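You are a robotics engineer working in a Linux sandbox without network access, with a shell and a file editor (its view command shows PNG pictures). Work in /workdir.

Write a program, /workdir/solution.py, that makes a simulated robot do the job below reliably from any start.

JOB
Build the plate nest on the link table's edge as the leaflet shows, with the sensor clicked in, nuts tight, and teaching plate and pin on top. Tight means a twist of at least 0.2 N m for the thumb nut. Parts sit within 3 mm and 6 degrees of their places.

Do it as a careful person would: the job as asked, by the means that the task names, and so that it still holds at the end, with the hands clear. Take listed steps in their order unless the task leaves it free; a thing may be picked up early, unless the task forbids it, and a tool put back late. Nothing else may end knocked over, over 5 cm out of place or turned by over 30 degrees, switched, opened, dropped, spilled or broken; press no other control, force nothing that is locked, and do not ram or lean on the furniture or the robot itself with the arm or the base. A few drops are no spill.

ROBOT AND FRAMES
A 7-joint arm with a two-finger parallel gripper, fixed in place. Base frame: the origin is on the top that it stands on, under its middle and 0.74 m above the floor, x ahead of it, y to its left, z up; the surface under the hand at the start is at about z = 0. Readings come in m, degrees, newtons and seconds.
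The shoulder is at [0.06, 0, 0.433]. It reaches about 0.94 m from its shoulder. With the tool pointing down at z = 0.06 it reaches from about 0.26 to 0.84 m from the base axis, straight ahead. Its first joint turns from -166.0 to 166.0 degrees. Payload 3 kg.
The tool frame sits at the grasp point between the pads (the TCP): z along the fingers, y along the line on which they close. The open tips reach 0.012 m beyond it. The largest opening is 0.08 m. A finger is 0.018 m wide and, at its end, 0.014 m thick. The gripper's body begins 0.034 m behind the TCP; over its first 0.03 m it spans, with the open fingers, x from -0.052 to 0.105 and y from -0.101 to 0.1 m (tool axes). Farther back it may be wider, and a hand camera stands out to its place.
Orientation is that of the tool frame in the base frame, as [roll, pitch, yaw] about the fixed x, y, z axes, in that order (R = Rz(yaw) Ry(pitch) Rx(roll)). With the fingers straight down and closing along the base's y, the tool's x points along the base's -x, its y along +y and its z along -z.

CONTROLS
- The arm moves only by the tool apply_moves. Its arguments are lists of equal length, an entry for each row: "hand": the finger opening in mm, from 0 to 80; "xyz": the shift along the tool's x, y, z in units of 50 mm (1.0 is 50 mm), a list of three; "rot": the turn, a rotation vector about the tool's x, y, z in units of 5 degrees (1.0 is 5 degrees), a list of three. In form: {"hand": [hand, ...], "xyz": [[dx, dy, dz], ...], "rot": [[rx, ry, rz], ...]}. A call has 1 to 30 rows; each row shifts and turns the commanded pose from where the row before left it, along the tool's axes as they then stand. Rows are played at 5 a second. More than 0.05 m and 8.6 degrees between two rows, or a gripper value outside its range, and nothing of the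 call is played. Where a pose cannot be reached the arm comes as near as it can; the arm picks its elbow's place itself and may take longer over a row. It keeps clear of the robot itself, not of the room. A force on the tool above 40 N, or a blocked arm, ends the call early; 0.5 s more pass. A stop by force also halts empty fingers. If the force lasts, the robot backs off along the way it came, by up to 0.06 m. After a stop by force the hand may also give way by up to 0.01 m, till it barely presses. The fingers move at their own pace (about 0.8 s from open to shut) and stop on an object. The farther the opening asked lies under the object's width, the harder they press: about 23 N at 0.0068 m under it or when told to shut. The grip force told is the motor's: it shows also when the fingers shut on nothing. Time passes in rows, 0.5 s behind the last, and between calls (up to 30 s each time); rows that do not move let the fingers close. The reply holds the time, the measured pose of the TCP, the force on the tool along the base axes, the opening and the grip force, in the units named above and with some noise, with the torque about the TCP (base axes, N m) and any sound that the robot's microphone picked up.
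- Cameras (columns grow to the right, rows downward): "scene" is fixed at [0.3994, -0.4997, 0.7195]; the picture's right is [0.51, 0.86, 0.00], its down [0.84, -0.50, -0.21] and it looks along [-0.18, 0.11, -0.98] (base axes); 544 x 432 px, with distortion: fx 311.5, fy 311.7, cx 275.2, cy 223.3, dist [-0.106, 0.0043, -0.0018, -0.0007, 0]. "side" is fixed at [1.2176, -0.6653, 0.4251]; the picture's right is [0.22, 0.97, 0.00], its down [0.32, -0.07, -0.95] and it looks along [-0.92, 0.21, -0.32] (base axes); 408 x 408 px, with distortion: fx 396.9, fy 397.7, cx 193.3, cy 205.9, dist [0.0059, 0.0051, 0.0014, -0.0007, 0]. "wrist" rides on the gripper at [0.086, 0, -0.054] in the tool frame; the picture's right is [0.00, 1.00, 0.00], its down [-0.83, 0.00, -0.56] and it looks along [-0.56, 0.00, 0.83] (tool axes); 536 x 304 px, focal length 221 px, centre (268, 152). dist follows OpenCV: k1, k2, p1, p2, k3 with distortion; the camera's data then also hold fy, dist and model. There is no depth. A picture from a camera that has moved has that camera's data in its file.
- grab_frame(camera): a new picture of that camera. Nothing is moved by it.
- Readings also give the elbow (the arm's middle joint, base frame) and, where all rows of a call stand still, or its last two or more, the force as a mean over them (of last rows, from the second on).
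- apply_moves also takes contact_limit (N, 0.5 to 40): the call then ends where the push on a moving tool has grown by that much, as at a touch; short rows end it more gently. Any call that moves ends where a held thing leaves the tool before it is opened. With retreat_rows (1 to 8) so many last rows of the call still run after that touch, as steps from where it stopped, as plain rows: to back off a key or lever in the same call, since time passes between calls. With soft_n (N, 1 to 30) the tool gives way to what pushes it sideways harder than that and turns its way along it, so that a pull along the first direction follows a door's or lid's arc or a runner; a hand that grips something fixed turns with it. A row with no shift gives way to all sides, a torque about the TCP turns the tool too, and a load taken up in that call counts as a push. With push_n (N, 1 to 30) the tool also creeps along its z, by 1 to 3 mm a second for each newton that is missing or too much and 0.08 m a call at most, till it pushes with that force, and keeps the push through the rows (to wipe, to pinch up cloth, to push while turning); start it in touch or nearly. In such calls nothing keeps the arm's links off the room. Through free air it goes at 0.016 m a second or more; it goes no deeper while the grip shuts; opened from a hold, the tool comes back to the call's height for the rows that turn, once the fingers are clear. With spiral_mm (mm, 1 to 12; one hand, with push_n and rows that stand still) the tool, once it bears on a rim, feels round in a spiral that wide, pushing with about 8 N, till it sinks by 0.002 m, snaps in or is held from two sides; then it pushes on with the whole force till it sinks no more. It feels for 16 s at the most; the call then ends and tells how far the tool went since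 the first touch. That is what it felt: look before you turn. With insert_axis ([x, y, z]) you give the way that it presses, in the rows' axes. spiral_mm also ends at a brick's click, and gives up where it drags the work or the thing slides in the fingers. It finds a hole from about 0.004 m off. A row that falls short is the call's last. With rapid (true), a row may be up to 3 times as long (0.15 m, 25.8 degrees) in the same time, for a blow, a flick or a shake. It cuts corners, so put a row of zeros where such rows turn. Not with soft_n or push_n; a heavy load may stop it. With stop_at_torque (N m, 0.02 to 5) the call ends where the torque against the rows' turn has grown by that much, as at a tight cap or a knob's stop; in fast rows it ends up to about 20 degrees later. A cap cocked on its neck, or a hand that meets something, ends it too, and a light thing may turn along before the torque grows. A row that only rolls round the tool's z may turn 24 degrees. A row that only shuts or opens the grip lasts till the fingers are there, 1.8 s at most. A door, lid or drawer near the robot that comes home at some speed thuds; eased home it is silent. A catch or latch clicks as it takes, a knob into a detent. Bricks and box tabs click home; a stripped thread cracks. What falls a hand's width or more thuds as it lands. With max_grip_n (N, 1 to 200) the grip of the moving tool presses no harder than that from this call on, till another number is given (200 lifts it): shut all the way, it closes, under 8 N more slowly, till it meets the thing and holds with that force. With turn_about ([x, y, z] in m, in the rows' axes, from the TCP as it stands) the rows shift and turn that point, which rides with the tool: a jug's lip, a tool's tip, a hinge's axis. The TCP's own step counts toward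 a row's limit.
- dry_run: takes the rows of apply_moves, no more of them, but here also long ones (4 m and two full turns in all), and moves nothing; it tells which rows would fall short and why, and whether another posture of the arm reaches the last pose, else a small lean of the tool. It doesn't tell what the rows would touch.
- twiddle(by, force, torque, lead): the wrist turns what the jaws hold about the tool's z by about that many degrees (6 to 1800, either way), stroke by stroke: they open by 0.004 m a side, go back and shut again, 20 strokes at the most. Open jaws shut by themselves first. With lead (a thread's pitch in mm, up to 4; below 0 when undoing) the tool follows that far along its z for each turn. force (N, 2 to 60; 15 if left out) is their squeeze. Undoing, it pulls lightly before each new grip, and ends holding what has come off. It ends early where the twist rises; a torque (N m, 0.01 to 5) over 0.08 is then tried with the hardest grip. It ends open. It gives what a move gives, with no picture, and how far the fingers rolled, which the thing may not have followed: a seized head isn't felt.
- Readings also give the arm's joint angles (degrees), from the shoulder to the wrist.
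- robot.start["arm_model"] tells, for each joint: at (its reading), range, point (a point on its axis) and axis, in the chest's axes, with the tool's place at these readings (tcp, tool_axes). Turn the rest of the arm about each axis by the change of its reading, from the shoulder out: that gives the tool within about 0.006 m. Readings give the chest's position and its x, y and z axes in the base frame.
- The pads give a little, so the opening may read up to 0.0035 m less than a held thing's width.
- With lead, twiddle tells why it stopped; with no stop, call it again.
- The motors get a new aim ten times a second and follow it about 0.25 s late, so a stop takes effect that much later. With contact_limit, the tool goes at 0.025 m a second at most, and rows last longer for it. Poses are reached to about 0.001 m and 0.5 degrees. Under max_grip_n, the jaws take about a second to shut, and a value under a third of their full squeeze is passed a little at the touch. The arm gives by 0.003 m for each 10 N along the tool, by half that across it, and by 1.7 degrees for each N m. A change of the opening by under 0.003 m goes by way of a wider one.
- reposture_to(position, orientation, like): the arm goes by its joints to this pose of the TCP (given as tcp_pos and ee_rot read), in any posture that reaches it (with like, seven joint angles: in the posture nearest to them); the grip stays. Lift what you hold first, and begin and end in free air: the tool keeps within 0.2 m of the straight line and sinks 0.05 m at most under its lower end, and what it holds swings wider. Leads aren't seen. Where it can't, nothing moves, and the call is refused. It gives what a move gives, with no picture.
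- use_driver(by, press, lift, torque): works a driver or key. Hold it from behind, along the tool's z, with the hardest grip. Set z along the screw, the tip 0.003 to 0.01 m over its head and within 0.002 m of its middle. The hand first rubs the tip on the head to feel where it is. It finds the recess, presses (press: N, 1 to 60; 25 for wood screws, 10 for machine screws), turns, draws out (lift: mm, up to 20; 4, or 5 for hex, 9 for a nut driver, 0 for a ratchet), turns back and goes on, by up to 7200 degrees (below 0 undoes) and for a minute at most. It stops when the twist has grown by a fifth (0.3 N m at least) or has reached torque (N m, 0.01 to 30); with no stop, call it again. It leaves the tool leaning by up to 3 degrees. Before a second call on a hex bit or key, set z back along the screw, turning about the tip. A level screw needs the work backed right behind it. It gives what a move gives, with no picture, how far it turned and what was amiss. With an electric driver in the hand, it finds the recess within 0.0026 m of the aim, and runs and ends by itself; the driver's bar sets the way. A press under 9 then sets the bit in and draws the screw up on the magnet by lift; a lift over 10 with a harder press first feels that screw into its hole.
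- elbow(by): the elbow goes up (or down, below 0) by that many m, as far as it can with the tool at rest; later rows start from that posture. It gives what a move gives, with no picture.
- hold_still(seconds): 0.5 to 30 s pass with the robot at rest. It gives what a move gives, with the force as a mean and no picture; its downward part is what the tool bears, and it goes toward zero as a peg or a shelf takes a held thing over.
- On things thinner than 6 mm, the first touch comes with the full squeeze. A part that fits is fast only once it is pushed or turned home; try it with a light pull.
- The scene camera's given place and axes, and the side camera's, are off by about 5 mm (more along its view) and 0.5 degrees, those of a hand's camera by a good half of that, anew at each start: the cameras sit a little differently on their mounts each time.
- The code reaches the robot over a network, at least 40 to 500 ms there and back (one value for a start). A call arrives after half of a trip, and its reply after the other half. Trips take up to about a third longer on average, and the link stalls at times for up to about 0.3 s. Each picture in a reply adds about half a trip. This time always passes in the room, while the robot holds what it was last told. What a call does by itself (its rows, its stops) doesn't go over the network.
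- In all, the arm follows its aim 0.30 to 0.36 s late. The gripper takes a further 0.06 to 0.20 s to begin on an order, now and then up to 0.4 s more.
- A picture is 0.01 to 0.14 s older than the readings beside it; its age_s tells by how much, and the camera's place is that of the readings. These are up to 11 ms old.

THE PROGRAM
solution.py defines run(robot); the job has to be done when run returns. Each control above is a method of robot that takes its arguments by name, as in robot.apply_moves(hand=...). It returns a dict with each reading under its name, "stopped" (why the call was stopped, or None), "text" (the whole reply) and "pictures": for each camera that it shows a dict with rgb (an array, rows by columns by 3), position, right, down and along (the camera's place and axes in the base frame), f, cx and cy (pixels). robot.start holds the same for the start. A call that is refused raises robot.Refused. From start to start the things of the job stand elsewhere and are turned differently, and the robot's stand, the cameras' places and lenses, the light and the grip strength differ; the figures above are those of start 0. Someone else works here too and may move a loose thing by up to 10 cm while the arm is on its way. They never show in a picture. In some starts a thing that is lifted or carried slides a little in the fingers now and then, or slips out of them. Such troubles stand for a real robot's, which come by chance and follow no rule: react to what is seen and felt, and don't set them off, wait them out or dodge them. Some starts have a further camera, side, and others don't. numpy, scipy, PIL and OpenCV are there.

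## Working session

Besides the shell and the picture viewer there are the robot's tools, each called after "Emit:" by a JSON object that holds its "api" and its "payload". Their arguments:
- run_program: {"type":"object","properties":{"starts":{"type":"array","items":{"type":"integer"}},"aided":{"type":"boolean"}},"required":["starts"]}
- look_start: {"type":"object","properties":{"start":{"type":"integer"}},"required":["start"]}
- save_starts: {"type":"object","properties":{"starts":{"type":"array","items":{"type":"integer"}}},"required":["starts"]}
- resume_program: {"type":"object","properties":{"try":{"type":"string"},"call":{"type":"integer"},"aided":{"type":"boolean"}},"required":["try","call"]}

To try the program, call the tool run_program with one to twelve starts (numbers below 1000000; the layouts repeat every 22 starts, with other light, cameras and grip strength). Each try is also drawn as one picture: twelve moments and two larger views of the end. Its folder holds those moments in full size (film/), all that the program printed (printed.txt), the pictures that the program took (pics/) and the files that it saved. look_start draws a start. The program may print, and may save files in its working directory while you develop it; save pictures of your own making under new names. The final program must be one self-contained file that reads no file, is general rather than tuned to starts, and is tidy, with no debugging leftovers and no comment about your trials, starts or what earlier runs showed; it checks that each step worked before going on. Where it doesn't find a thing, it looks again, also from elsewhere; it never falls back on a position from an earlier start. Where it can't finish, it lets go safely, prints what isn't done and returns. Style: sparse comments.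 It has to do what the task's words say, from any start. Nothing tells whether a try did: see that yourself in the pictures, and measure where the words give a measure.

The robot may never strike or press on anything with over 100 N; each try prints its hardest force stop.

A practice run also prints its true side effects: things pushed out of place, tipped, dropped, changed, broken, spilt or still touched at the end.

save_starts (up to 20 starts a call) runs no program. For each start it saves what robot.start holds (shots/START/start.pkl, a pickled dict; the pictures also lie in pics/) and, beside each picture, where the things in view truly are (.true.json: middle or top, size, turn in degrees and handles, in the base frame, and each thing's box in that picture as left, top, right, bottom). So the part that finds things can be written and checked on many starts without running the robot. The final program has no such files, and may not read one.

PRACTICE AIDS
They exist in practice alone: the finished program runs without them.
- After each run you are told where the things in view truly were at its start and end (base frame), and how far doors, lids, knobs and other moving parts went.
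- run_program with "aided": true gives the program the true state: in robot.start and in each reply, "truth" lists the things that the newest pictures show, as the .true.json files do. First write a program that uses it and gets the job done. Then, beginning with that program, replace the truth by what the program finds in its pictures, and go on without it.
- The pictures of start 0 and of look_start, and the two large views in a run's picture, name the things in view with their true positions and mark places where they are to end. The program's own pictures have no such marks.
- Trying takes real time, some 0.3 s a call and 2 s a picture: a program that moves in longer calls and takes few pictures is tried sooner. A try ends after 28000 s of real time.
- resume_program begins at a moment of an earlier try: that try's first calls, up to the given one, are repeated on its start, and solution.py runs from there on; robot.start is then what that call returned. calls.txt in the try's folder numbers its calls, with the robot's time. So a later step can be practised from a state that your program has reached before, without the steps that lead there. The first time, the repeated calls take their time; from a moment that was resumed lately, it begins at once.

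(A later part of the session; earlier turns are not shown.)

```bash
cd /workdir && cat src/h_plan.py
```

```text
# ---------------------------------------------------------------- planning

def across(*headings):
    return [turn(z=heading * DEG)[:3, 1] for heading in headings]


PAD, PAD_MIDDLE, HOVER = 8.7 * MM, 3 * MM, 65 * MM
NUT_GRIP, NUT_OPEN = 18 * MM, 36
PITCHES_UPRIGHT = -30, -20, -10, -5, 0, 5, 10, 20, 30, 37, 44
PITCHES_LYING = -34, -28, -20, -10, 0, 10, 20, 30, 38, 45
ALL_ROUND, LENGTHWISE = across(*range(0, 360, 15)), (UP, -UP)
Hold = collections.namedtuple('Hold', 'width middle floor axes asides offsets', defaults=[()])
HOLDS = {  # in mm: where the pads take a part, what they must stay above, how they close and how far off they may sit
    'sensor': Hold(15.8, (0, 0, 26), 8, ALL_ROUND, (0, 3, 6)),
    'spacer': Hold(43.6, (0, 0, 10), 0, across(0, 180), (0, 10, 20, 30), (12,)),
    'deck': Hold(49.8, (0, 0, 5), 0, across(0, 180), (0, 10, 20), (10,)),
    'nut': Hold(25.8, (0, 0, 11), 0, ALL_ROUND, (0, 3, 6), (11, 22)),
    'guide': Hold(21.8, (0, 0, 24), 12, across(0, 90, 180, 270), (0, 4, 8, 11)),
    'plate': Hold(28.0, (0, 0, 20), 7.2, ALL_ROUND, (0, 3, 6), (11, 21)),
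    'pin': Hold(16.0, (0, 0, 29), 18, ALL_ROUND, (0, 3, 6)),
}
TOWS = {  # further holds, good only for getting a part into the open
    'sensor': [Hold(35.0, (0, 0, 17.5), 0, LENGTHWISE, (0, 3))],
    'spacer': [Hold(18.0, (0, j * 13, 9), 0, LENGTHWISE, (0, 15)) for j in SIDES],
    'nut': [Hold(16.7, (0, 0, 8.3), 0, LENGTHWISE, (0, 3, 6), (12, 24))],
    'guide': [Hold(42.6, (0, 0, 21.3), 0, LENGTHWISE, (0, 3))],
    'pin': [Hold(49.0, (0, 0, 24.7), 0, LENGTHWISE, (0, 3))],
}
PINCHES = {  # holds that do not bear a part's weight but can drag it
    'deck': [Hold(36.5, (i * 56.7, j * 40, 5), 0, across(90, 270), (0,)) for i, j in CORNERS],
}
ASKEW = {  # in degrees: tilts from which a part comes upright by itself when it is let go
    'spacer': ((58, 0, 0),), 'nut': ((0, 14, 0), (0, -14, 0)),
}
ENTRY = {  # how deep a part goes into its place
    'sensor': BRACKET_Z - LINK_Z, 'spacer': STUD_Z - BRACKET_Z, 'deck': STUD_Z - DECK_Z + 10, 'nut': STUD_Z - THREAD_Z,
    'guide': 12, 'plate': 10, 'pin': 19,
}
PRESS_SPOTS = {  # where a fingertip can bear on a part to slide it, in each quarter of its top
    'spacer': ((18, 0), (33, 11)), 'deck': ((20, 0), (58, 0), (59, 42)), 'plate': ((45, 0), (0, 30), (48, 28)),
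    'nut': ((0, 0),),
}
Plan = collections.namedtuple('Plan', 'cost grasp goal')
NO_PLAN = Plan(np.inf, None, None)


def crowding(gap):
    return 4 * np.exp(-gap / (2.5 * MM))


def strain(joints):
    """The cost of a stretched arm or a wrist near the end of its turn."""
    roll = abs(joints[6] / DEG + 45)
    stretch, bend = max(45 - joints[3] / DEG, 0), max(-26 - joints[5] / DEG, 0)
    return 0.03 * stretch ** 1.5 + 0.3 * bend + 0.002 * roll + 0.1 * max(roll - 140, 0)


class Grasp:
    """A way to take a part where it lies. With an offset, one finger first sweeps the part to the middle."""

    def __init__(self, part, pose, slant, hold, axis, pitch, rise, aside, offset):
        closing, self.tows = pose[:3, :3] @ axis, hold is not HOLDS[part.kind]
        self.width, self.span, self.offset = hold.width, hold.width + 2 * abs(offset), offset * MM
        yaw = np.arctan2(-closing[0], closing[1])
        floor = apply(pose, part.shape.corners)[:, 2].min() + hold.floor * MM * upright(pose)
        middle = apply(pose, np.array(hold.middle) * MM) + aside * MM * np.array([np.cos(yaw), np.sin(yaw), 0])
        tips = PAD * (abs(np.sin(pitch * DEG)) + np.cos(pitch * DEG))
        above = max(floor + tips + 2.6 * MM - middle[2], 0) + rise * MM
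        centred = backed(tool_pose(middle + above * UP, yaw, pitch * DEG), PAD_MIDDLE)
        self.tool, self.grip = slant @ centred @ shift(y=self.offset), inverse(centred) @ pose
        self.family = (hold.middle, tuple(axis) if part.fold or abs(pose[2, 2]) < 0.9 else (), pitch, aside, rise)
        self.cost = 0.04 * lean(self.tool) + 0.003 * max(abs(pitch) - 20, 0) ** 2
        self.cost += 1.5 * abs(aside) / max(*hold.asides, 1)
        self.cost += 0.3 * rise if above < tips or not rise else np.inf
        self.cost += self.tows * (2.5 + 0.04 * abs(pitch)) + 0.7 * np.sqrt(abs(offset))
        self.opening = self.approach = self.exit = self.like = self.effort = None

    @classmethod
    def all(cls, part, pose, holds=None):
        rises = (0, 3.5, 7) if part.slant(pose) > 5 * DEG else (0,)
        slant, pose = pose @ inverse(part.levelled(pose)), part.levelled(pose)
        pitches, found = PITCHES_UPRIGHT if upright(pose) else PITCHES_LYING, []
        for hold in holds or [HOLDS[part.kind]] + TOWS.get(part.kind, []):
            axes = [axis for axis in hold.axes if abs(pose[2, :3] @ axis) < 0.13]
            asides = {(i * aside, 0) for aside in hold.asides for i in SIDES}
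            offsets = {(0, i * offset) for offset in hold.offsets for i in SIDES}
            found += [cls(part, pose, slant, hold, axis, pitch, rise, *shifts)
                      for axis, pitch, rise, shifts in itertools.product(axes, pitches, rises, asides | offsets)]
        return sorted((grasp for grasp in found if grasp.cost < np.inf), key=lambda grasp: grasp.cost)


class Planner:
    """Chooses how to take one part from among other things, and where to put it."""

    def __init__(self, scene, model, part, things=None):
        self.scene, self.model, self.part = scene, model, part
        self.room = Room(scene.known(part) if things is None else things, model)
        self.grasps = {}

    def reaching(self, grasp):
        """The cost of getting the fingers round the part."""
        room, tool = self.room, grasp.tool
        if room.hand_gap(tool, grasp.span + 5) < 0 or HAND.depth(apply(grasp.grip, self.part.skin)).min() < 3 * MM:
            return np.inf
        if grasp.offset and room.gap(self.part.shape, tool @ grasp.grip) < 2 * MM:
            return np.inf
        bumps = sum(distance(tool, bump) < 0.012 and abs(tool[:3, 1] @ bump[:3, 1]) > 0.85 for bump in self.scene.bumps)
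        for flip in (0, 1, -1):
            joints = room.posture(tool, flip=flip)
            if joints is not None:
                grasp.like = joints if flip else None
                return self.way_in(grasp) + strain(joints) + 3.5 * bumps + 2.5 * abs(flip)
        return np.inf

    def taking(self, grasp):
        """The cost of getting the fingers round the part and the part out of its place."""
        cost = self.reaching(grasp)
        grasp.exit = self.way_out(grasp) if cost < np.inf else None
        return np.inf if grasp.exit is None else cost + 20 * np.linalg.norm(grasp.exit)

    def within_reach(self, grasp, *tools):
        return all(self.room.posture(tool, grasp.like) is not None for tool in tools)

    def way_in(self, grasp):
        """Chooses the opening and two poses to come by, along the fingers or else from the side; gives the cost."""
        room, tool = self.room, grasp.tool
        over = apply(tool @ grasp.grip, self.part.shape.corners)[:, 2].max() - tool[2, 3] + 0.018
        openings = [min(grasp.span + spare, 80) for spare in (14, 9, 5)]
        ways = [(0, backed(tool, HOVER), backed(tool, 0.045))]
        ways += [(3, shift(*way) @ raised(tool, HOVER), raised(tool, over)) for way in compass(0.05, 8)]
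        for extra, hover, knee in ways:
            if room.hand_gap(hover, openings[0]) <= 5 * MM or self.scene.cut_off(hover) \
                    or not self.within_reach(grasp, hover, knee):
                continue
            path = [blend(tool, knee, t) for t in (0, 0.3, 0.6, 1)] + [blend(knee, hover, 0.5)]
            gaps = [(min(room.hand_gap(pose, opening) for pose in path), opening) for opening in openings]
            options = [(crowding(gap) + crowding((opening - grasp.span) * MM / 2), opening)
                       for gap, opening in gaps if gap > 0]
            if options:
                cost, grasp.opening = min(options)
                grasp.approach = [inverse(tool) @ hover, inverse(tool) @ knee]
                return cost + extra
        return np.inf

    def way_out(self, grasp):
        """The sideways move, if any is needed, after which the part can rise."""
        def gaps(tool):
            return np.array([self.room.gap(self.part.shape, tool @ grasp.grip), self.room.hand_gap(tool, grasp.width)])

        tool = raised(grasp.tool, 2 * MM)
        least = np.minimum(gaps(tool) - 0.5 * MM, (2.5 * MM, 1.5 * MM))
        ways = [way for length in (6, 12, 20, 32, 48) for way in compass(length * MM, 12)]
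        for way in [np.zeros(3)] + ways:
            out = shift(*way) @ tool
            path = [raised(out, h * MM) for h in (30, 40, 20, 10, 50, 70)]
            path += [blend(tool, out, t) for t in (1, 0.6, 0.3)]
            if all(np.all(gaps(pose) > least) for pose in path) and self.within_reach(grasp, raised(out, 0.07)):
                return way
        return None

    def leaving(self, grasp, goal, entry):
        """The cost of bringing the held part down onto the goal, so deep into a seat, and letting it go."""
        room, tool = self.room, goal @ inverse(grasp.grip)
        if lean(tool) > 64 or room.hand_gap(tool, grasp.width + 7) < -0.5 * MM:
            return np.inf
        above = raised(tool, entry + 0.035)
        gap = min(room.hand_gap(pose, grasp.width + 7) for pose in (
            raised(tool, 6 * MM), blend(tool, above, 0.5), above, backed(raised(tool, 3 * MM), 0.03)))
        joints = room.posture(tool) if gap > 0 else None
        if joints is None or room.posture(above) is None or self.scene.cut_off(above):
            return np.inf
        return crowding(gap) + (0.05 if entry else 0.02) * lean(tool) + strain(joints)

    def best_leaving(self, grasp, goal, entry):
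        """The cheapest of the goal's alike turns."""
        count = self.part.fold or 24
        goals = [goal @ turn(z=2 * np.pi * i / count) for i in range(count)]
        return min(((self.leaving(grasp, goal, entry), goal) for goal in goals), key=lambda pair: pair[0])

    def best(self, pose, goal, entry, limit):
        """The cheapest way under the limit to bring the part from this pose to the goal."""
        if pose.tobytes() not in self.grasps:
            self.grasps[pose.tobytes()] = Grasp.all(self.part, pose)
        plan, leavings = NO_PLAN, {}
        for grasp in self.grasps[pose.tobytes()]:
            if grasp.cost + leavings.get(grasp.family, [0])[0] + 0.4 >= limit or (entry and grasp.tows):
                continue
            if grasp.effort is None:
                grasp.effort = grasp.cost + self.taking(grasp)
            if grasp.effort < limit:
                if grasp.family not in leavings:
                    cost, turned = self.best_leaving(grasp, goal, entry)
                    leavings[grasp.family] = cost, turned @ inverse(grasp.grip)
                cost, tool = leavings[grasp.family]
                if grasp.effort + cost < limit:
                    limit = grasp.effort + cost
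                    plan = Plan(limit, grasp, tool @ grasp.grip)
        return plan

    def takes(self, pose):
        return any(self.taking(grasp) < 9 for grasp in Grasp.all(self.part, pose))

    def to_seat(self, pose, seat, limit=13.0):
        return self.best(pose, seat, ENTRY[self.part.kind] * MM, limit)

    def openness(self, places):
        """For places on the table: the room round the part there, and what crowding and reach would cost."""
        radius = np.linalg.norm((places - self.model.shoulder)[:, :2], axis=1)
        free = self.scene.inland(places) + 0.03
        for thing, height in itertools.product(self.room.things, (0.005, 0.04, 0.085)):
            gaps = thing.bulk.depth(apply(inverse(thing.pose), places + height * UP))
            free = np.minimum(free, gaps - 3 * thing.berth)
        size = self.part.shape.high[:2].min()
        free = np.where(self.scene.inland(places) > self.part.shape.radius + 0.02, free - size, -1)
        return free, 25 * np.maximum(0.08 - free, 0) + 12 * np.maximum(np.abs(radius - 0.52) - 0.13, 0)

    def stopovers(self, near, rest):
        """Poses in the open in which the part can be let go, each with the pose that it then rests in."""
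        part, offsets = self.part, disc(0.78, 0.02)
        places = offsets + self.model.shoulder * (1, 1, 0)
        free, cost = self.openness(places)
        cost = cost + 2 * np.linalg.norm(places - near, axis=1)
        off_mid_reach = np.maximum(np.abs(np.linalg.norm(offsets, axis=1) - 0.5) - 0.05, 0)
        orders = [np.argsort((cost + weight * off_mid_reach)[free > 0.015])[:250] for weight in (0, 10)]
        spots = distinct([spot for order in orders for spot in distinct(places[free > 0.015][order], 0.06)[:6]], 0.06)
        tilts = ASKEW.get(part.kind, ()) if upright(rest) else [14 * i * np.cross(UP, rest[:3, 2]) for i in SIDES]
        tilted = [grounded(part.shape, turn(*np.radians(tilt)) @ rest) for tilt in tilts if not upside_down(rest)]
        for release in [rest] + tilted:
            count = 8 if abs(release[2, 2]) < 0.999 else 8 // (part.fold or 8)
            for place in (shift(*spot) @ turn(z=i * np.pi / 4) for spot in spots for i in range(count)):
                if min(self.room.gap(part.shape, place @ pose) for pose in (release, rest)) > 12 * MM:
                    yield place @ release, place @ rest

    def to_stopover(self, pose, rest, later, seat, limit):
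        """A way to a place where, as things will stand later, the part is handy."""
        for release, settled in later.stopovers(pose[:3, 3], rest):
            plan = self.best(pose, release, 0, limit)
            if plan.grasp and later.handy(settled, seat):
                return plan
        return NO_PLAN

    def handy(self, pose, seat):
        """Whether the part is easy to seat from there or, if it has fallen, to turn by a quarter towards upright."""
        if self.to_seat(pose, seat, 5.5 if upright(pose) else 7).grasp:
            return True
        rests = [] if upright(pose) else self.part.sides(pose) if upside_down(pose) else [np.eye(4)]
        return any(self.to_stopover(pose, rest, self, seat, 12).grasp for rest in rests)

    def fingertip_poses(self, pose):
        """Tool poses in which the shut fingertips bear on the part."""
        if not self.part.standing(pose):
            return []
        top = self.part.shape.solids[0][1, 0, 2] / MM
        spots = {(i * x, j * y, top) for x, y in PRESS_SPOTS.get(self.part.kind, ()) for i, j in CORNERS}
        spots = [apply(pose, np.array(spot) * MM) for spot in sorted(spots, key=np.linalg.norm)]
        return [tool_pose(spot, yaw * DEG, pitch * DEG) @ shift(9 * MM * np.sign(pitch), 0, -11.7 * MM)
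                for pitch in (0, 12, -12, 24, -24, 36) for spot in spots for yaw in range(0, 360, 20)]

    def hand_clear(self, tool, opening):
        free = self.room.hand_gap(tool, opening) > 1.5 * MM and not self.scene.cut_off(tool)
        return free and self.room.posture(tool) is not None

    def shoves(self, pose, later, spins):
        """Free ways along the table towards the open, the best first; each is a list of ever longer moves."""
        room, shape = self.room, self.part.shape
        centre, least = apply(pose, shape.centre) * (1, 1, 0), min(room.gap(shape, pose) - 0.5 * MM, 4 * MM)
        ways = disc(0.2, 0.0125)
        ways = ways[np.argsort(later.openness(centre + ways)[1] + 4 * np.linalg.norm(ways, axis=1))]
        for way, spin in itertools.product(distinct(ways, 0.02), spins):
            count = int((np.linalg.norm(way) + abs(spin) * shape.radius) / (10 * MM))
            moves = [shift(*t * way) @ about(centre, turn(z=t * spin)) for t in np.linspace(0, 1, count + 1)[1:]]
            if count > 1 and all(room.gap(shape, move @ pose) > least for move in moves[::-1]):
                yield moves

    def shove(self, pose, tools, opening, spins, later, good):
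        """One of the tool poses, and the moves by which it gets the part along the table to a good place."""
        for moves in itertools.islice(self.shoves(pose, later, spins), 14 * len(spins) if tools else 0):
            checks = moves[::-2] + [np.eye(4)]
            clear = (all(self.hand_clear(move @ tool, opening) for move in checks) for tool in tools)
            index = next(itertools.compress(itertools.count(), clear), None)
            if index is not None and good(moves[-1] @ pose):
                return index, moves
        return None, None

    def freer(self, before, after):
        places = np.array([apply(pose, self.part.shape.centre) * (1, 1, 0) for pose in (before, after)])
        costs = self.openness(places)[1]
        return costs[1] < costs[0] - 0.1

    def drag(self, pose, later, seat):
        """A pinch on the part, and the moves to drag it by. Leaning pads would ride up the taper."""
        if self.part.kind not in PINCHES or not upright(pose):
            return None
        grasps = Grasp.all(self.part, pose, PINCHES[self.part.kind])
        options = [(grasp.cost + self.reaching(grasp), grasp) for grasp in grasps if lean(grasp.tool) < 15]
        grasps = [grasp for cost, grasp in sorted(options, key=lambda option: option[0])[:16] if cost < 14]
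        tools, spins = [grasp.tool for grasp in grasps], np.radians([0, 30, -30, 60, -60])
        index, moves = self.shove(pose, tools, 45, spins, later, lambda end: later.handy(end, seat))
        return moves and (grasps[index], moves)

    def slide(self, pose, later, seat):
        """Where to press on the part with a fingertip, and the way to slide it."""
        def cost(tool):
            return crowding(self.room.hand_gap(tool, 0) / 2) + 0.04 * lean(tool) + strain(self.room.posture(tool))

        itself = Room([self.part.at(pose)], self.model)
        tools = (tool for tool in self.fingertip_poses(pose) if itself.hand_gap(raised(tool, 3 * MM), 0) > 1.5 * MM
                 and all(self.hand_clear(place, 0) for place in (tool, raised(tool, 0.03), backed(tool, HOVER))))
        tools = sorted(itertools.islice(tools, 30), key=cost)
        index, moves = self.shove(pose, tools, 0, [0], later, lambda end: later.handy(end, seat))
        return moves and (tools[index], moves[-1][:3, 3])

    def nip(self, pose, later):
        """A light pinch at any angle to the part, and the way to draw it by."""
        grasps = []
        for heading in np.arange(0, 360, 15) * DEG:
            axes = turn(z=-heading) @ pose
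            skin = apply(axes, self.part.skin)
            length, width, _ = np.ptp(skin, axis=0) / MM
            hold = Hold(width, apply(inverse(axes), (skin.min(0) + skin.max(0)) / 2) / MM, 0, (), (0.4 * length,))
            grasps += [Grasp(self.part, pose, np.eye(4), hold, axes[1, :3], pitch, 0, 0.2 * i * length, 0)
                       for pitch in (-34, -20, 0, 20, 30, 38, 45, 52) for i in range(-2, 3) if width < 72]
        options = ((grasp.cost + self.reaching(grasp), grasp) for grasp in sorted(grasps, key=lambda grasp: grasp.cost))
        options = itertools.islice((option for option in options if option[0] < 19), 24)
        grasps = [grasp for _, grasp in sorted(options, key=lambda option: option[0])]
        tools = [grasp.tool for grasp in grasps]
        index, moves = self.shove(pose, tools, 25, [0], later, lambda end: later.freer(pose, end))
        return moves and (grasps[index], moves[-1][:3, 3])

    def behind(self, pose, way):
        """Tool poses in which the shut fingertips stand ready to push the part that way."""
        ahead, skin = unit(way), apply(pose, self.part.skin)
        aside, centre = np.cross(UP, ahead), apply(pose, self.part.shape.centre)
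        for pitch, offset, quarter in itertools.product((0, 15, -15, 30, -30, 44), (0, 6, -6, 12, -12), range(4)):
            tool = tool_pose((0, 0, 0), np.arctan2(ahead[1], ahead[0]) + quarter * np.pi / 2, pitch * DEG)
            tips = apply(tool, grid((-9, 9), (-14, 14), [11.7]) * MM)
            low = tips[tips[:, 2] < tips[:, 2].min() + 1 * MM]
            across = (skin - centre) @ aside - offset * MM
            if np.abs(across).min() < 6 * MM:
                back = (tips @ ahead).max() - ((skin[np.abs(across) < 16 * MM] - centre) @ ahead).min() + 3 * MM
                place = centre + (offset * MM - low.mean(0) @ aside) * aside - back * ahead
                yield shift(*place[:2], skin[:, 2].min() + 3.5 * MM - low[0, 2]) @ tool

    def push(self, pose, later):
        """Where to begin pushing the part with the fingertips, and the way."""
        itself = Room([self.part.at(pose)], self.model)
        for moves in itertools.islice(self.shoves(pose, later, [0]), 80):
            way = moves[:6][-1][:3, 3]
            for tool in self.behind(pose, way) if later.freer(pose, shift(*way) @ pose) else ():
                path = (tool, shift(*way) @ tool, shift(*way / 2) @ tool, backed(tool, 0.03), backed(tool, HOVER))
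                clear = all(self.hand_clear(place, 0) for place in path)
                if clear and min(itself.hand_gap(place, 0) for place in (tool, backed(tool, 0.03))) > 1 * MM:
                    return tool, way
        return None

    def stroke(self, seat):
        """The yaw from which an upright hand can turn a nut farthest, and how far."""
        outward = np.arctan2(*(seat[:3, 3] - self.model.shoulder)[1::-1])
        yaws = outward + np.arange(360, 89, -15) * DEG
        tools = [tool_pose(seat[:3, 3] + NUT_GRIP * UP, yaw) for yaw in yaws]
        clear = [self.room.hand_gap(tool, NUT_OPEN) > 0 and self.room.posture(tool) is not None for tool in tools]
        runs = [[yaws[i] for i in run] for free, run in itertools.groupby(range(len(yaws)), clear.__getitem__) if free]
        run = max(runs, key=len, default=[0.0])
        return run[0], run[0] - run[-1]
```

```bash
cd /workdir && cat src/e_find.py
```

```text
# ---------------------------------------------------------------- finding things

def headings(thing, rest, step):
    """The ways a thing can be turned while it lies in one of its rests."""
    span = 2 * np.pi / max(thing.fold, 1)
    count = 1 if abs(rest[2, 2]) > 0.9 and not thing.fold else int(np.ceil(span * thing.shape.radius / step))
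    return [turn(z=span * i / count) @ rest for i in range(count)]


def search(thing, poses, moves, step, views, others, leeway=LYING, axes=None, possible=None):
    """The best fit near any of the poses shifted by any of the moves."""
    edge, colour, _ = sweep(thing, poses, moves, views, others, 0.6 * step, 50)
    scores = edge + 0.6 * colour
    depth = min(np.linalg.norm(view.eye - poses[0][:3, 3]) for view in views)
    spread = np.clip(0.7 * step * views[0].focal / depth, 1.2, 6)
    ranked = [shift(*moves[scores[i].argmax()]) @ poses[i] for i in np.argsort(-scores.max(1))[:8]]
    best = list(itertools.islice(filter(possible or np.any, ranked), 2)) or ranked[:1]
    return max((polish(thing, pose, views, others, leeway, axes, spread) for pose in best), key=lambda fit: fit.score)


def polish(thing, pose, views, others, leeway, axes=None, spread=2.0):
    if mirrors_table(thing, pose):
        for step in (1.5 * MM, 0.6 * MM):
            centre, moves = apply(pose, thing.shape.centre), disc(3 * step, step)
            poses = [about(centre, turn(z=1.5 * i * step / thing.shape.radius)) @ pose for i in range(-3, 4)]
            scores = silhouette(thing, poses, moves, views, others)[0] - 3 * np.linalg.norm(moves, axis=1)
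            best = np.argmax(scores.max(1) - 0.001 * np.abs(np.arange(-3, 4)))
            pose = shift(*moves[scores[best].argmax()]) @ poses[best]
        return Fit(thing, pose, views, others)
    refined = refine(thing.shape, pose, views, others, leeway, frame(apply(pose, thing.shape.centre), axes), spread)
    if not thing.fold:
        refined = refined @ turn(z=-rotvec(inverse(pose) @ refined)[2])
    return Fit(thing, refined, views, others)


def leaning(thing, pose, views, others, possible):
    """The best fit near a pose for a thing that has come to rest at a slant."""
    step, cube = max(4 * MM, thing.shape.radius / 10), grid(*[np.arange(-3, 4)] * 3)
    for tilts, spin, moves in (((0, 15, 30, 45), 14, step * (cube + 2 * UP)), ((0, 8, 16), 6, step / 2 * cube)):
        spins = (0, spin, -spin) if thing.fold or not upright(pose) else (0,)
        ways = [way for i, tilt in enumerate(tilts) for way in compass(tilt * DEG, 1 + 5 * i)]
        turns = [turn(*way) @ turn(z=a * DEG) for way in ways for a in spins]
        poses = [about(apply(pose, thing.shape.centre), motion) @ pose for motion in turns]
        fit = search(thing, poses, moves, np.ptp(moves) / 8, views, others, LEANING, possible=possible)
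        pose = fit.pose
    return best_way_round(thing, fit, views, others, LEANING)


def best_way_round(thing, fit, views, others, leeway, handicap=0.0):
    rivals = [polish(thing, pose, views, others, leeway, spread=3) for pose in thing.lookalikes(fit.pose)]
    return max([fit] + rivals, key=lambda rival: rival.score - handicap * (rival is not fit))


class Fit:
    """How well a pose agrees with the pictures: sure or likely when found; present or gone where it was expected."""

    def __init__(self, thing, pose, views, others):
        self.pose = pose
        self.edge, self.colour, self.pixels = judge(thing, pose, views, others)
        self.score = self.edge + 0.3 * self.colour
        self.sure = self.edge > 0.27 and self.pixels > 9000 * thing.shape.radius
        if thing.kind == 'sensor':
            lens = lens_agreement(thing, pose, views, others)
            self.score, self.sure = self.score + 0.25 * lens, self.sure and (lens > 0.15 or upright(pose))
        tinted = self.colour > (0.2 if thing.colour == 'steel' else 0.3)
        least = 0.24 if thing.colour == 'steel' and not upright(pose) else 0.14
        self.likely = (self.edge > least and tinted) or (self.sure and self.edge > 0.45 and thing.kind != 'guide')
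        self.present = self.likely or (self.edge > 0.33 and self.pixels > 80)
        self.gone = self.edge < 0.12 and self.colour < 0.2

    def __repr__(self):
        return f'e{self.edge:.2f} c{self.colour:.2f} px{self.pixels:.0f} at {(self.pose[:3, 3] / MM).round(1)} up{self.pose[2, 2]:.2f}'


def lens_agreement(sensor, pose, views, others):
    """Above 0 if the lens, darker than its rim or else glaring, shows at the end where this pose has it."""
    votes = [0.0]
    for view, (height, side) in itertools.product(views, ((0.0, -1), (sensor.shape.high[2], 1))):
        end = apply(pose, [(0, 0, height)])
        ray = view.eye - end[0]
        if side * unit(ray) @ pose[:3, 2] > 0.24 and np.linalg.norm(ray) < 0.33 and view.shows(end, others)[0]:
            rings = [view.project(end + np.array(compass(radius * MM, 8)) @ pose[:3, :3].T) for radius in (1.2, 6.3)]
            middle, rim = (np.log(np.median(sample(view.image, pixels)[0], 0) + (6, 6, 30)) for pixels in rings)
            votes.append(side * (2 * ramp(max(rim[0] - middle[0], middle[2] - rim[2]), 0.15, 0.4) - 1))
    return np.mean(votes)


def distinct(points, apart):
    kept = []
    for point in points:
        if all(np.linalg.norm(point - other) > apart for other in kept):
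            kept.append(point)
    return kept


class Scene:
    """Where everything is believed to be."""

    def __init__(self):
        self.link = Thing('link table', LINK, 'black')
        self.leaflet = Thing('leaflet', LEAFLET, 'white', bulk=LEAFLET_BULK)
        self.holder = Thing('parts holder', HOLDER, 'white')
        self.stand = Thing('stand', STAND, 'black')
        self.stand.pose = np.eye(4)
        self.parts = kit()
        self.table, self.letdowns, self.bumps, self.dead_ends = np.zeros((0, 2), np.float32), [], [], []
        self.give_berth(wide=True)

    def give_berth(self, wide):
        self.wide, self.leaflet.berth, self.stand.berth = (True, 8 * MM, 5 * MM) if wide else (False, 3 * MM, 2 * MM)

    def known(self, *but):
        things = [self.stand, self.leaflet, self.link, self.holder] + self.parts
        return [t for t in things if t.pose is not None and t not in but]

    def cut_off(self, tool):
        """Whether the arm has just failed to get to such a pose."""
        return any(distance(tool, end) < 0.02 and angle_between(tool, end) < 8 * DEG for end in self.dead_ends)

    def missing(self):
        parts = sorted(self.parts, key=lambda t: (t.colour == 'steel', t.colour == 'black', -t.shape.radius))
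        return [t for t in [self.leaflet, self.link, self.holder] + parts if t.pose is None]

    def add_table(self, view):
        green = ((view.colours['table'] > 0.9) & ~view.mask([], 6)).astype(np.uint8)
        _, labels, stats, _ = cv2.connectedComponentsWithStats(cv2.erode(green, np.ones((5, 5), np.uint8)))
        points = view.on_plane(np.argwhere((labels > 0) & (stats[labels, 4] > 2000))[:, ::-1], 0)[:, :2]
        points = np.vstack([self.table, points[np.linalg.norm(points, axis=1) < 1.3]])
        if len(points):
            self.table = cv2.convexHull(points.astype(np.float32))[:, 0]

    def inland(self, points):
        """Distance from the table's edge, below 0 beyond it."""
        inward = unit(np.roll(self.table, -1, 0) - self.table)[:, ::-1] * (-1, 1)
        return (np.atleast_2d(points)[:, :2] @ inward.T - np.sum(self.table * inward, 1)).min(1)

    def room_for(self, thing, pose):
        """Whether a thing could lie there: on the table, in nothing else and not right under the link table's top."""
        centre = apply(pose, thing.shape.centre)
        if sum(kind == thing.kind and np.linalg.norm(centre - place) < 0.015 for kind, place in self.letdowns) > 2:
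            return False
        sunk = apply(pose, thing.shape.corners)[:, 2].min() < -4 * MM
        if sunk or (np.linalg.norm(centre[:2]) > 1.05 and thing in self.parts):
            return False
        over = np.maximum(centre, (-np.inf, -np.inf, 0.038))
        points = np.vstack([apply(pose, thinned(thing.skin, 300)), centre, over])
        gaps = {t: t.bulk.depth(apply(inverse(t.pose), points)).min() + t.berth for t in self.known(thing)}
        gaps[self.stand] += min(0.2 * thing.shape.radius, 20 * MM)
        return self.inland(centre)[0] > -0.01 and min(gaps.values()) > -3.5 * MM

    def link_fits(self, views):
        """The link table shows by its red dot on black."""
        dot, seeds = np.array([-70, 72.1, LINK_Z]) * MM, []
        for view in views:
            dark = cv2.blur(view.colours['black'], (25, 25))
            red = (view.colours['red'] > 0.5) & ~view.mask(self.known())
            _, _, stats, middles = cv2.connectedComponentsWithStats(red.astype(np.uint8))
            for middle, area in zip(middles[1:], stats[1:, 4]):
                seed = view.on_plane(middle, dot[2])[0]
                size = area * (apply(view.inverse, seed)[2] / view.focal) ** 2 / (np.pi * (7 * MM) ** 2)
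                if 0.3 < size < 8 and area > 3 and self.inland(seed)[0] > 0:
                    seeds.append((-sample(dark, middle[None, None])[0, 0], tuple(seed)))
        for seed in distinct([np.array(seed) for _, seed in sorted(seeds)], 8 * MM)[:4]:
            poses = [shift(*seed) @ turn(z=a) @ shift(*-dot) for a in np.arange(0, 360, 4) * DEG]
            yield search(self.link, poses, disc(5 * MM, 5 * MM), 5 * MM, views, self.known())

    def leaflet_fits(self, views):
        """The leaflet is the one big white sheet, with table round it."""
        def sheet(places):
            return np.c_[0.21 * places[:, 0], -0.096 + 0.153 * places[:, 1], 0.265 * np.maximum(places[:, 1], 0)]

        face = sheet(grid(np.linspace(-0.93, 0.93, 6), [0.04, 0.3, 0.6, 0.95]))
        round_it = sheet(np.r_[grid(np.linspace(-0.93, 0.93, 8), [-0.12]), grid([-1.08, 1.08], [0.05, 0.25, 0.5])])
        maps = []
        for view in views:
            free, white, table = ~view.mask(self.known()), view.colours['white'], view.colours['table']
            maps.append([cv2.blur((m * free).astype(np.float32), (9, 9)) for m in (white - 3 * table, table - white)])

        def ranked(places, yaws):
            votes = np.zeros((len(yaws), len(places)))
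            for (view, pair), (i, yaw) in itertools.product(zip(views, maps), enumerate(yaws)):
                for vote, points in zip(pair, (face, round_it)):
                    pixels = view.project(apply(turn(z=yaw), points) + places[:, None])
                    votes[i] += np.sum(sample(vote, pixels) * view.frames(pixels), 1)
            return [(places[votes[i].argmax()], yaws[i]) for i in np.argsort(-votes.max(1))]

        places = disc(1.1, 0.03)
        for place, yaw in ranked(places[self.inland(places) > -0.05], np.arange(0, 360, 10) * DEG)[:3]:
            place, yaw = ranked(place + disc(0.05, 0.007), yaw + np.arange(-8, 9, 2) * DEG)[0]
            poses = [shift(*place) @ turn(z=yaw + a * DEG) for a in range(-4, 5)]
            yield search(self.leaflet, poses, disc(0.025, 4 * MM), 4 * MM, views, self.known())

    def patches(self, views, colour, heights, width, others):
        """Places where the pictures agree on a patch of colour that nothing known accounts for, the best first."""
        cell, low = 3 * MM, self.table.min(0)
        size = np.ceil((self.table.max(0) - low) / cell).astype(int)
        columns, rows = np.arange(size[0], dtype=np.float32), np.arange(size[1], dtype=np.float32)[:, None]
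        votes = np.zeros((size[1], size[0], 2), np.float32)
        for view in views:
            free = (~view.mask(others)).astype(np.float32)
            layers = np.dstack([view.colours[colour] * free, free])
            for height in heights:
                to_base = [[cell, 0, low[0]], [0, cell, low[1]], [0, 0, height], [0, 0, 1]]
                to_view = view.matrix @ view.inverse[:3] @ to_base
                depth = float(to_view[2, 0]) * columns + float(to_view[2, 1]) * rows + float(to_view[2, 2])
                weight = (depth > 0.03) * (0.8 / len(heights) / np.maximum(depth, 0.15))
                votes += weight[..., None] * cv2.warpPerspective(layers, to_view, size, flags=cv2.WARP_INVERSE_MAP | 1)
        votes = cv2.GaussianBlur(votes, (0, 0), 0.25 * width / cell)
        share = votes[..., 0] / (votes[..., 1] + 1)
        share -= 0.95 * cv2.GaussianBlur(share, (0, 0), 1.4 * width / cell)
        peaks = np.argwhere((share > 0.1) & (share >= cv2.dilate(share, np.ones((5, 5), np.uint8))))
        peaks = peaks[np.argsort(-share[tuple(peaks.T)])]
        places = np.c_[low + cell * peaks[:, ::-1], np.zeros(len(peaks))]
        return distinct(places[self.inland(places) > 0][:60], 0.5 * width)

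    def levels(self, thing):
        """The flat tops that a fallen part may lie on: their heights, and the things that they belong to."""
        tops = [(self.link, LINK_Z), (self.link, BRACKET_Z), (self.holder, 18.6)]
        tops += [(part, part.shape.solids[0][1, 0, 2] / MM) for part in self.parts if part.fold == 2]
        return [(t.pose[2, 3] + height * MM, t) for t, height in tops if t in self.known(thing)]

    def seeds(self, thing, views, fallen, level=0.0, support=None):
        size, others = thing.shape.high - thing.shape.low, self.known(thing)
        if support:
            others = [t for t in others if t.colour == thing.colour != 'black' or t.shape.radius < 0.04]
        heights = level + np.array([0.15, 0.55] if fallen else [0.3, 0.65]) * size[2]
        seeds = self.patches(views, thing.colour, heights, size[:2].mean(), others)
        if thing.colour == 'steel':
            specks = self.patches(views, 'speck', [8 * MM], 25 * MM, others)[:5] if fallen and not support else []
            glints = self.patches(views, 'glint', level + size[2:], 8 * MM, others)[:8]
            seeds = distinct(specks + glints + seeds[:10], 5 * MM)
        seeds = [seed + level * UP for seed in seeds]
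        if support:
            seeds = [s for s in seeds if support.shape.depth(apply(inverse(support.pose), [s - 2 * MM * UP]))[0] < 0]
        return seeds[:{'steel': 18, 'black': 12}.get(thing.colour, 4) // (3 if support else 1)]

    def nearest(self, views, place):
        views = [view for view in views if view.shows(place[None] + 0.02 * UP, [self.leaflet]).all()]
        return sorted(views, key=lambda view: np.linalg.norm(view.eye - place))[:4]

    def resting_fits(self, thing, views, fallen):
        step, others = max(2.5 * MM, thing.shape.radius / 16), self.known(thing)
        moves, possible = disc(0.5 * thing.shape.radius + 3 * MM, step), functools.partial(self.room_for, thing)
        for level in [(0.0, None)] + self.levels(thing) * fallen:
            for seed in self.seeds(thing, views, fallen, *level):
                near = self.nearest(views, seed)
                for rest in thing.rests[:None if fallen else 1] if near else ():
                    poses = [shift(*seed) @ pose for pose in headings(thing, rest, 2.5 * step)]
                    vague = thing.colour in ('black', 'steel')
                    if not vague or sweep(thing, poses[::3], moves, near, others, step / 2, 40)[0].max() > 0.1:
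                        yield search(thing, poses, moves, step, near, others, possible=possible)

    def leaning_fits(self, thing, views, rough):
        """From rough fits that lie close to something else."""
        others, possible, tried = self.known(thing), functools.partial(self.room_for, thing), []
        for fit in rough:
            centre = apply(fit.pose, thing.shape.centre)
            near = self.nearest(views, centre)
            close = any(t.bulk.depth(apply(inverse(t.pose), [centre]))[0] < thing.shape.radius + 5 * MM for t in others)
            repeat = any(distance(fit.pose, pose) < 0.3 * thing.shape.radius and fit.pose[:3, 2] @ pose[:3, 2] > 0.9
                         for pose in tried)
            if close and near and not repeat and len(tried) < 3:
                tried.append(fit.pose)
                fit = leaning(thing, fit.pose, near, others, possible)
                fit.score -= 0.08
                yield fit

    def fits(self, thing, views, fallen, last=None):
        """Places for a thing, the best first. A fallen one can lie any way up, and on or against something."""
        def rank(fit):
            strayed = 0 if last is None else np.linalg.norm((fit.pose[:3, 3] - last)[:2])
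            return -fit.score + 0.5 * max(strayed - 0.15, 0)

        if thing is self.link or thing is self.leaflet:
            return sorted(self.link_fits(views) if thing is self.link else self.leaflet_fits(views), key=rank)
        fits = sorted(self.resting_fits(thing, views, fallen), key=rank)
        if last is not None and thing.colour != 'steel' and fits and not (fits[0].edge > 0.5 and fits[0].sure):
            fits += self.leaning_fits(thing, views, fits[:10])
        return sorted(fits, key=rank)
```

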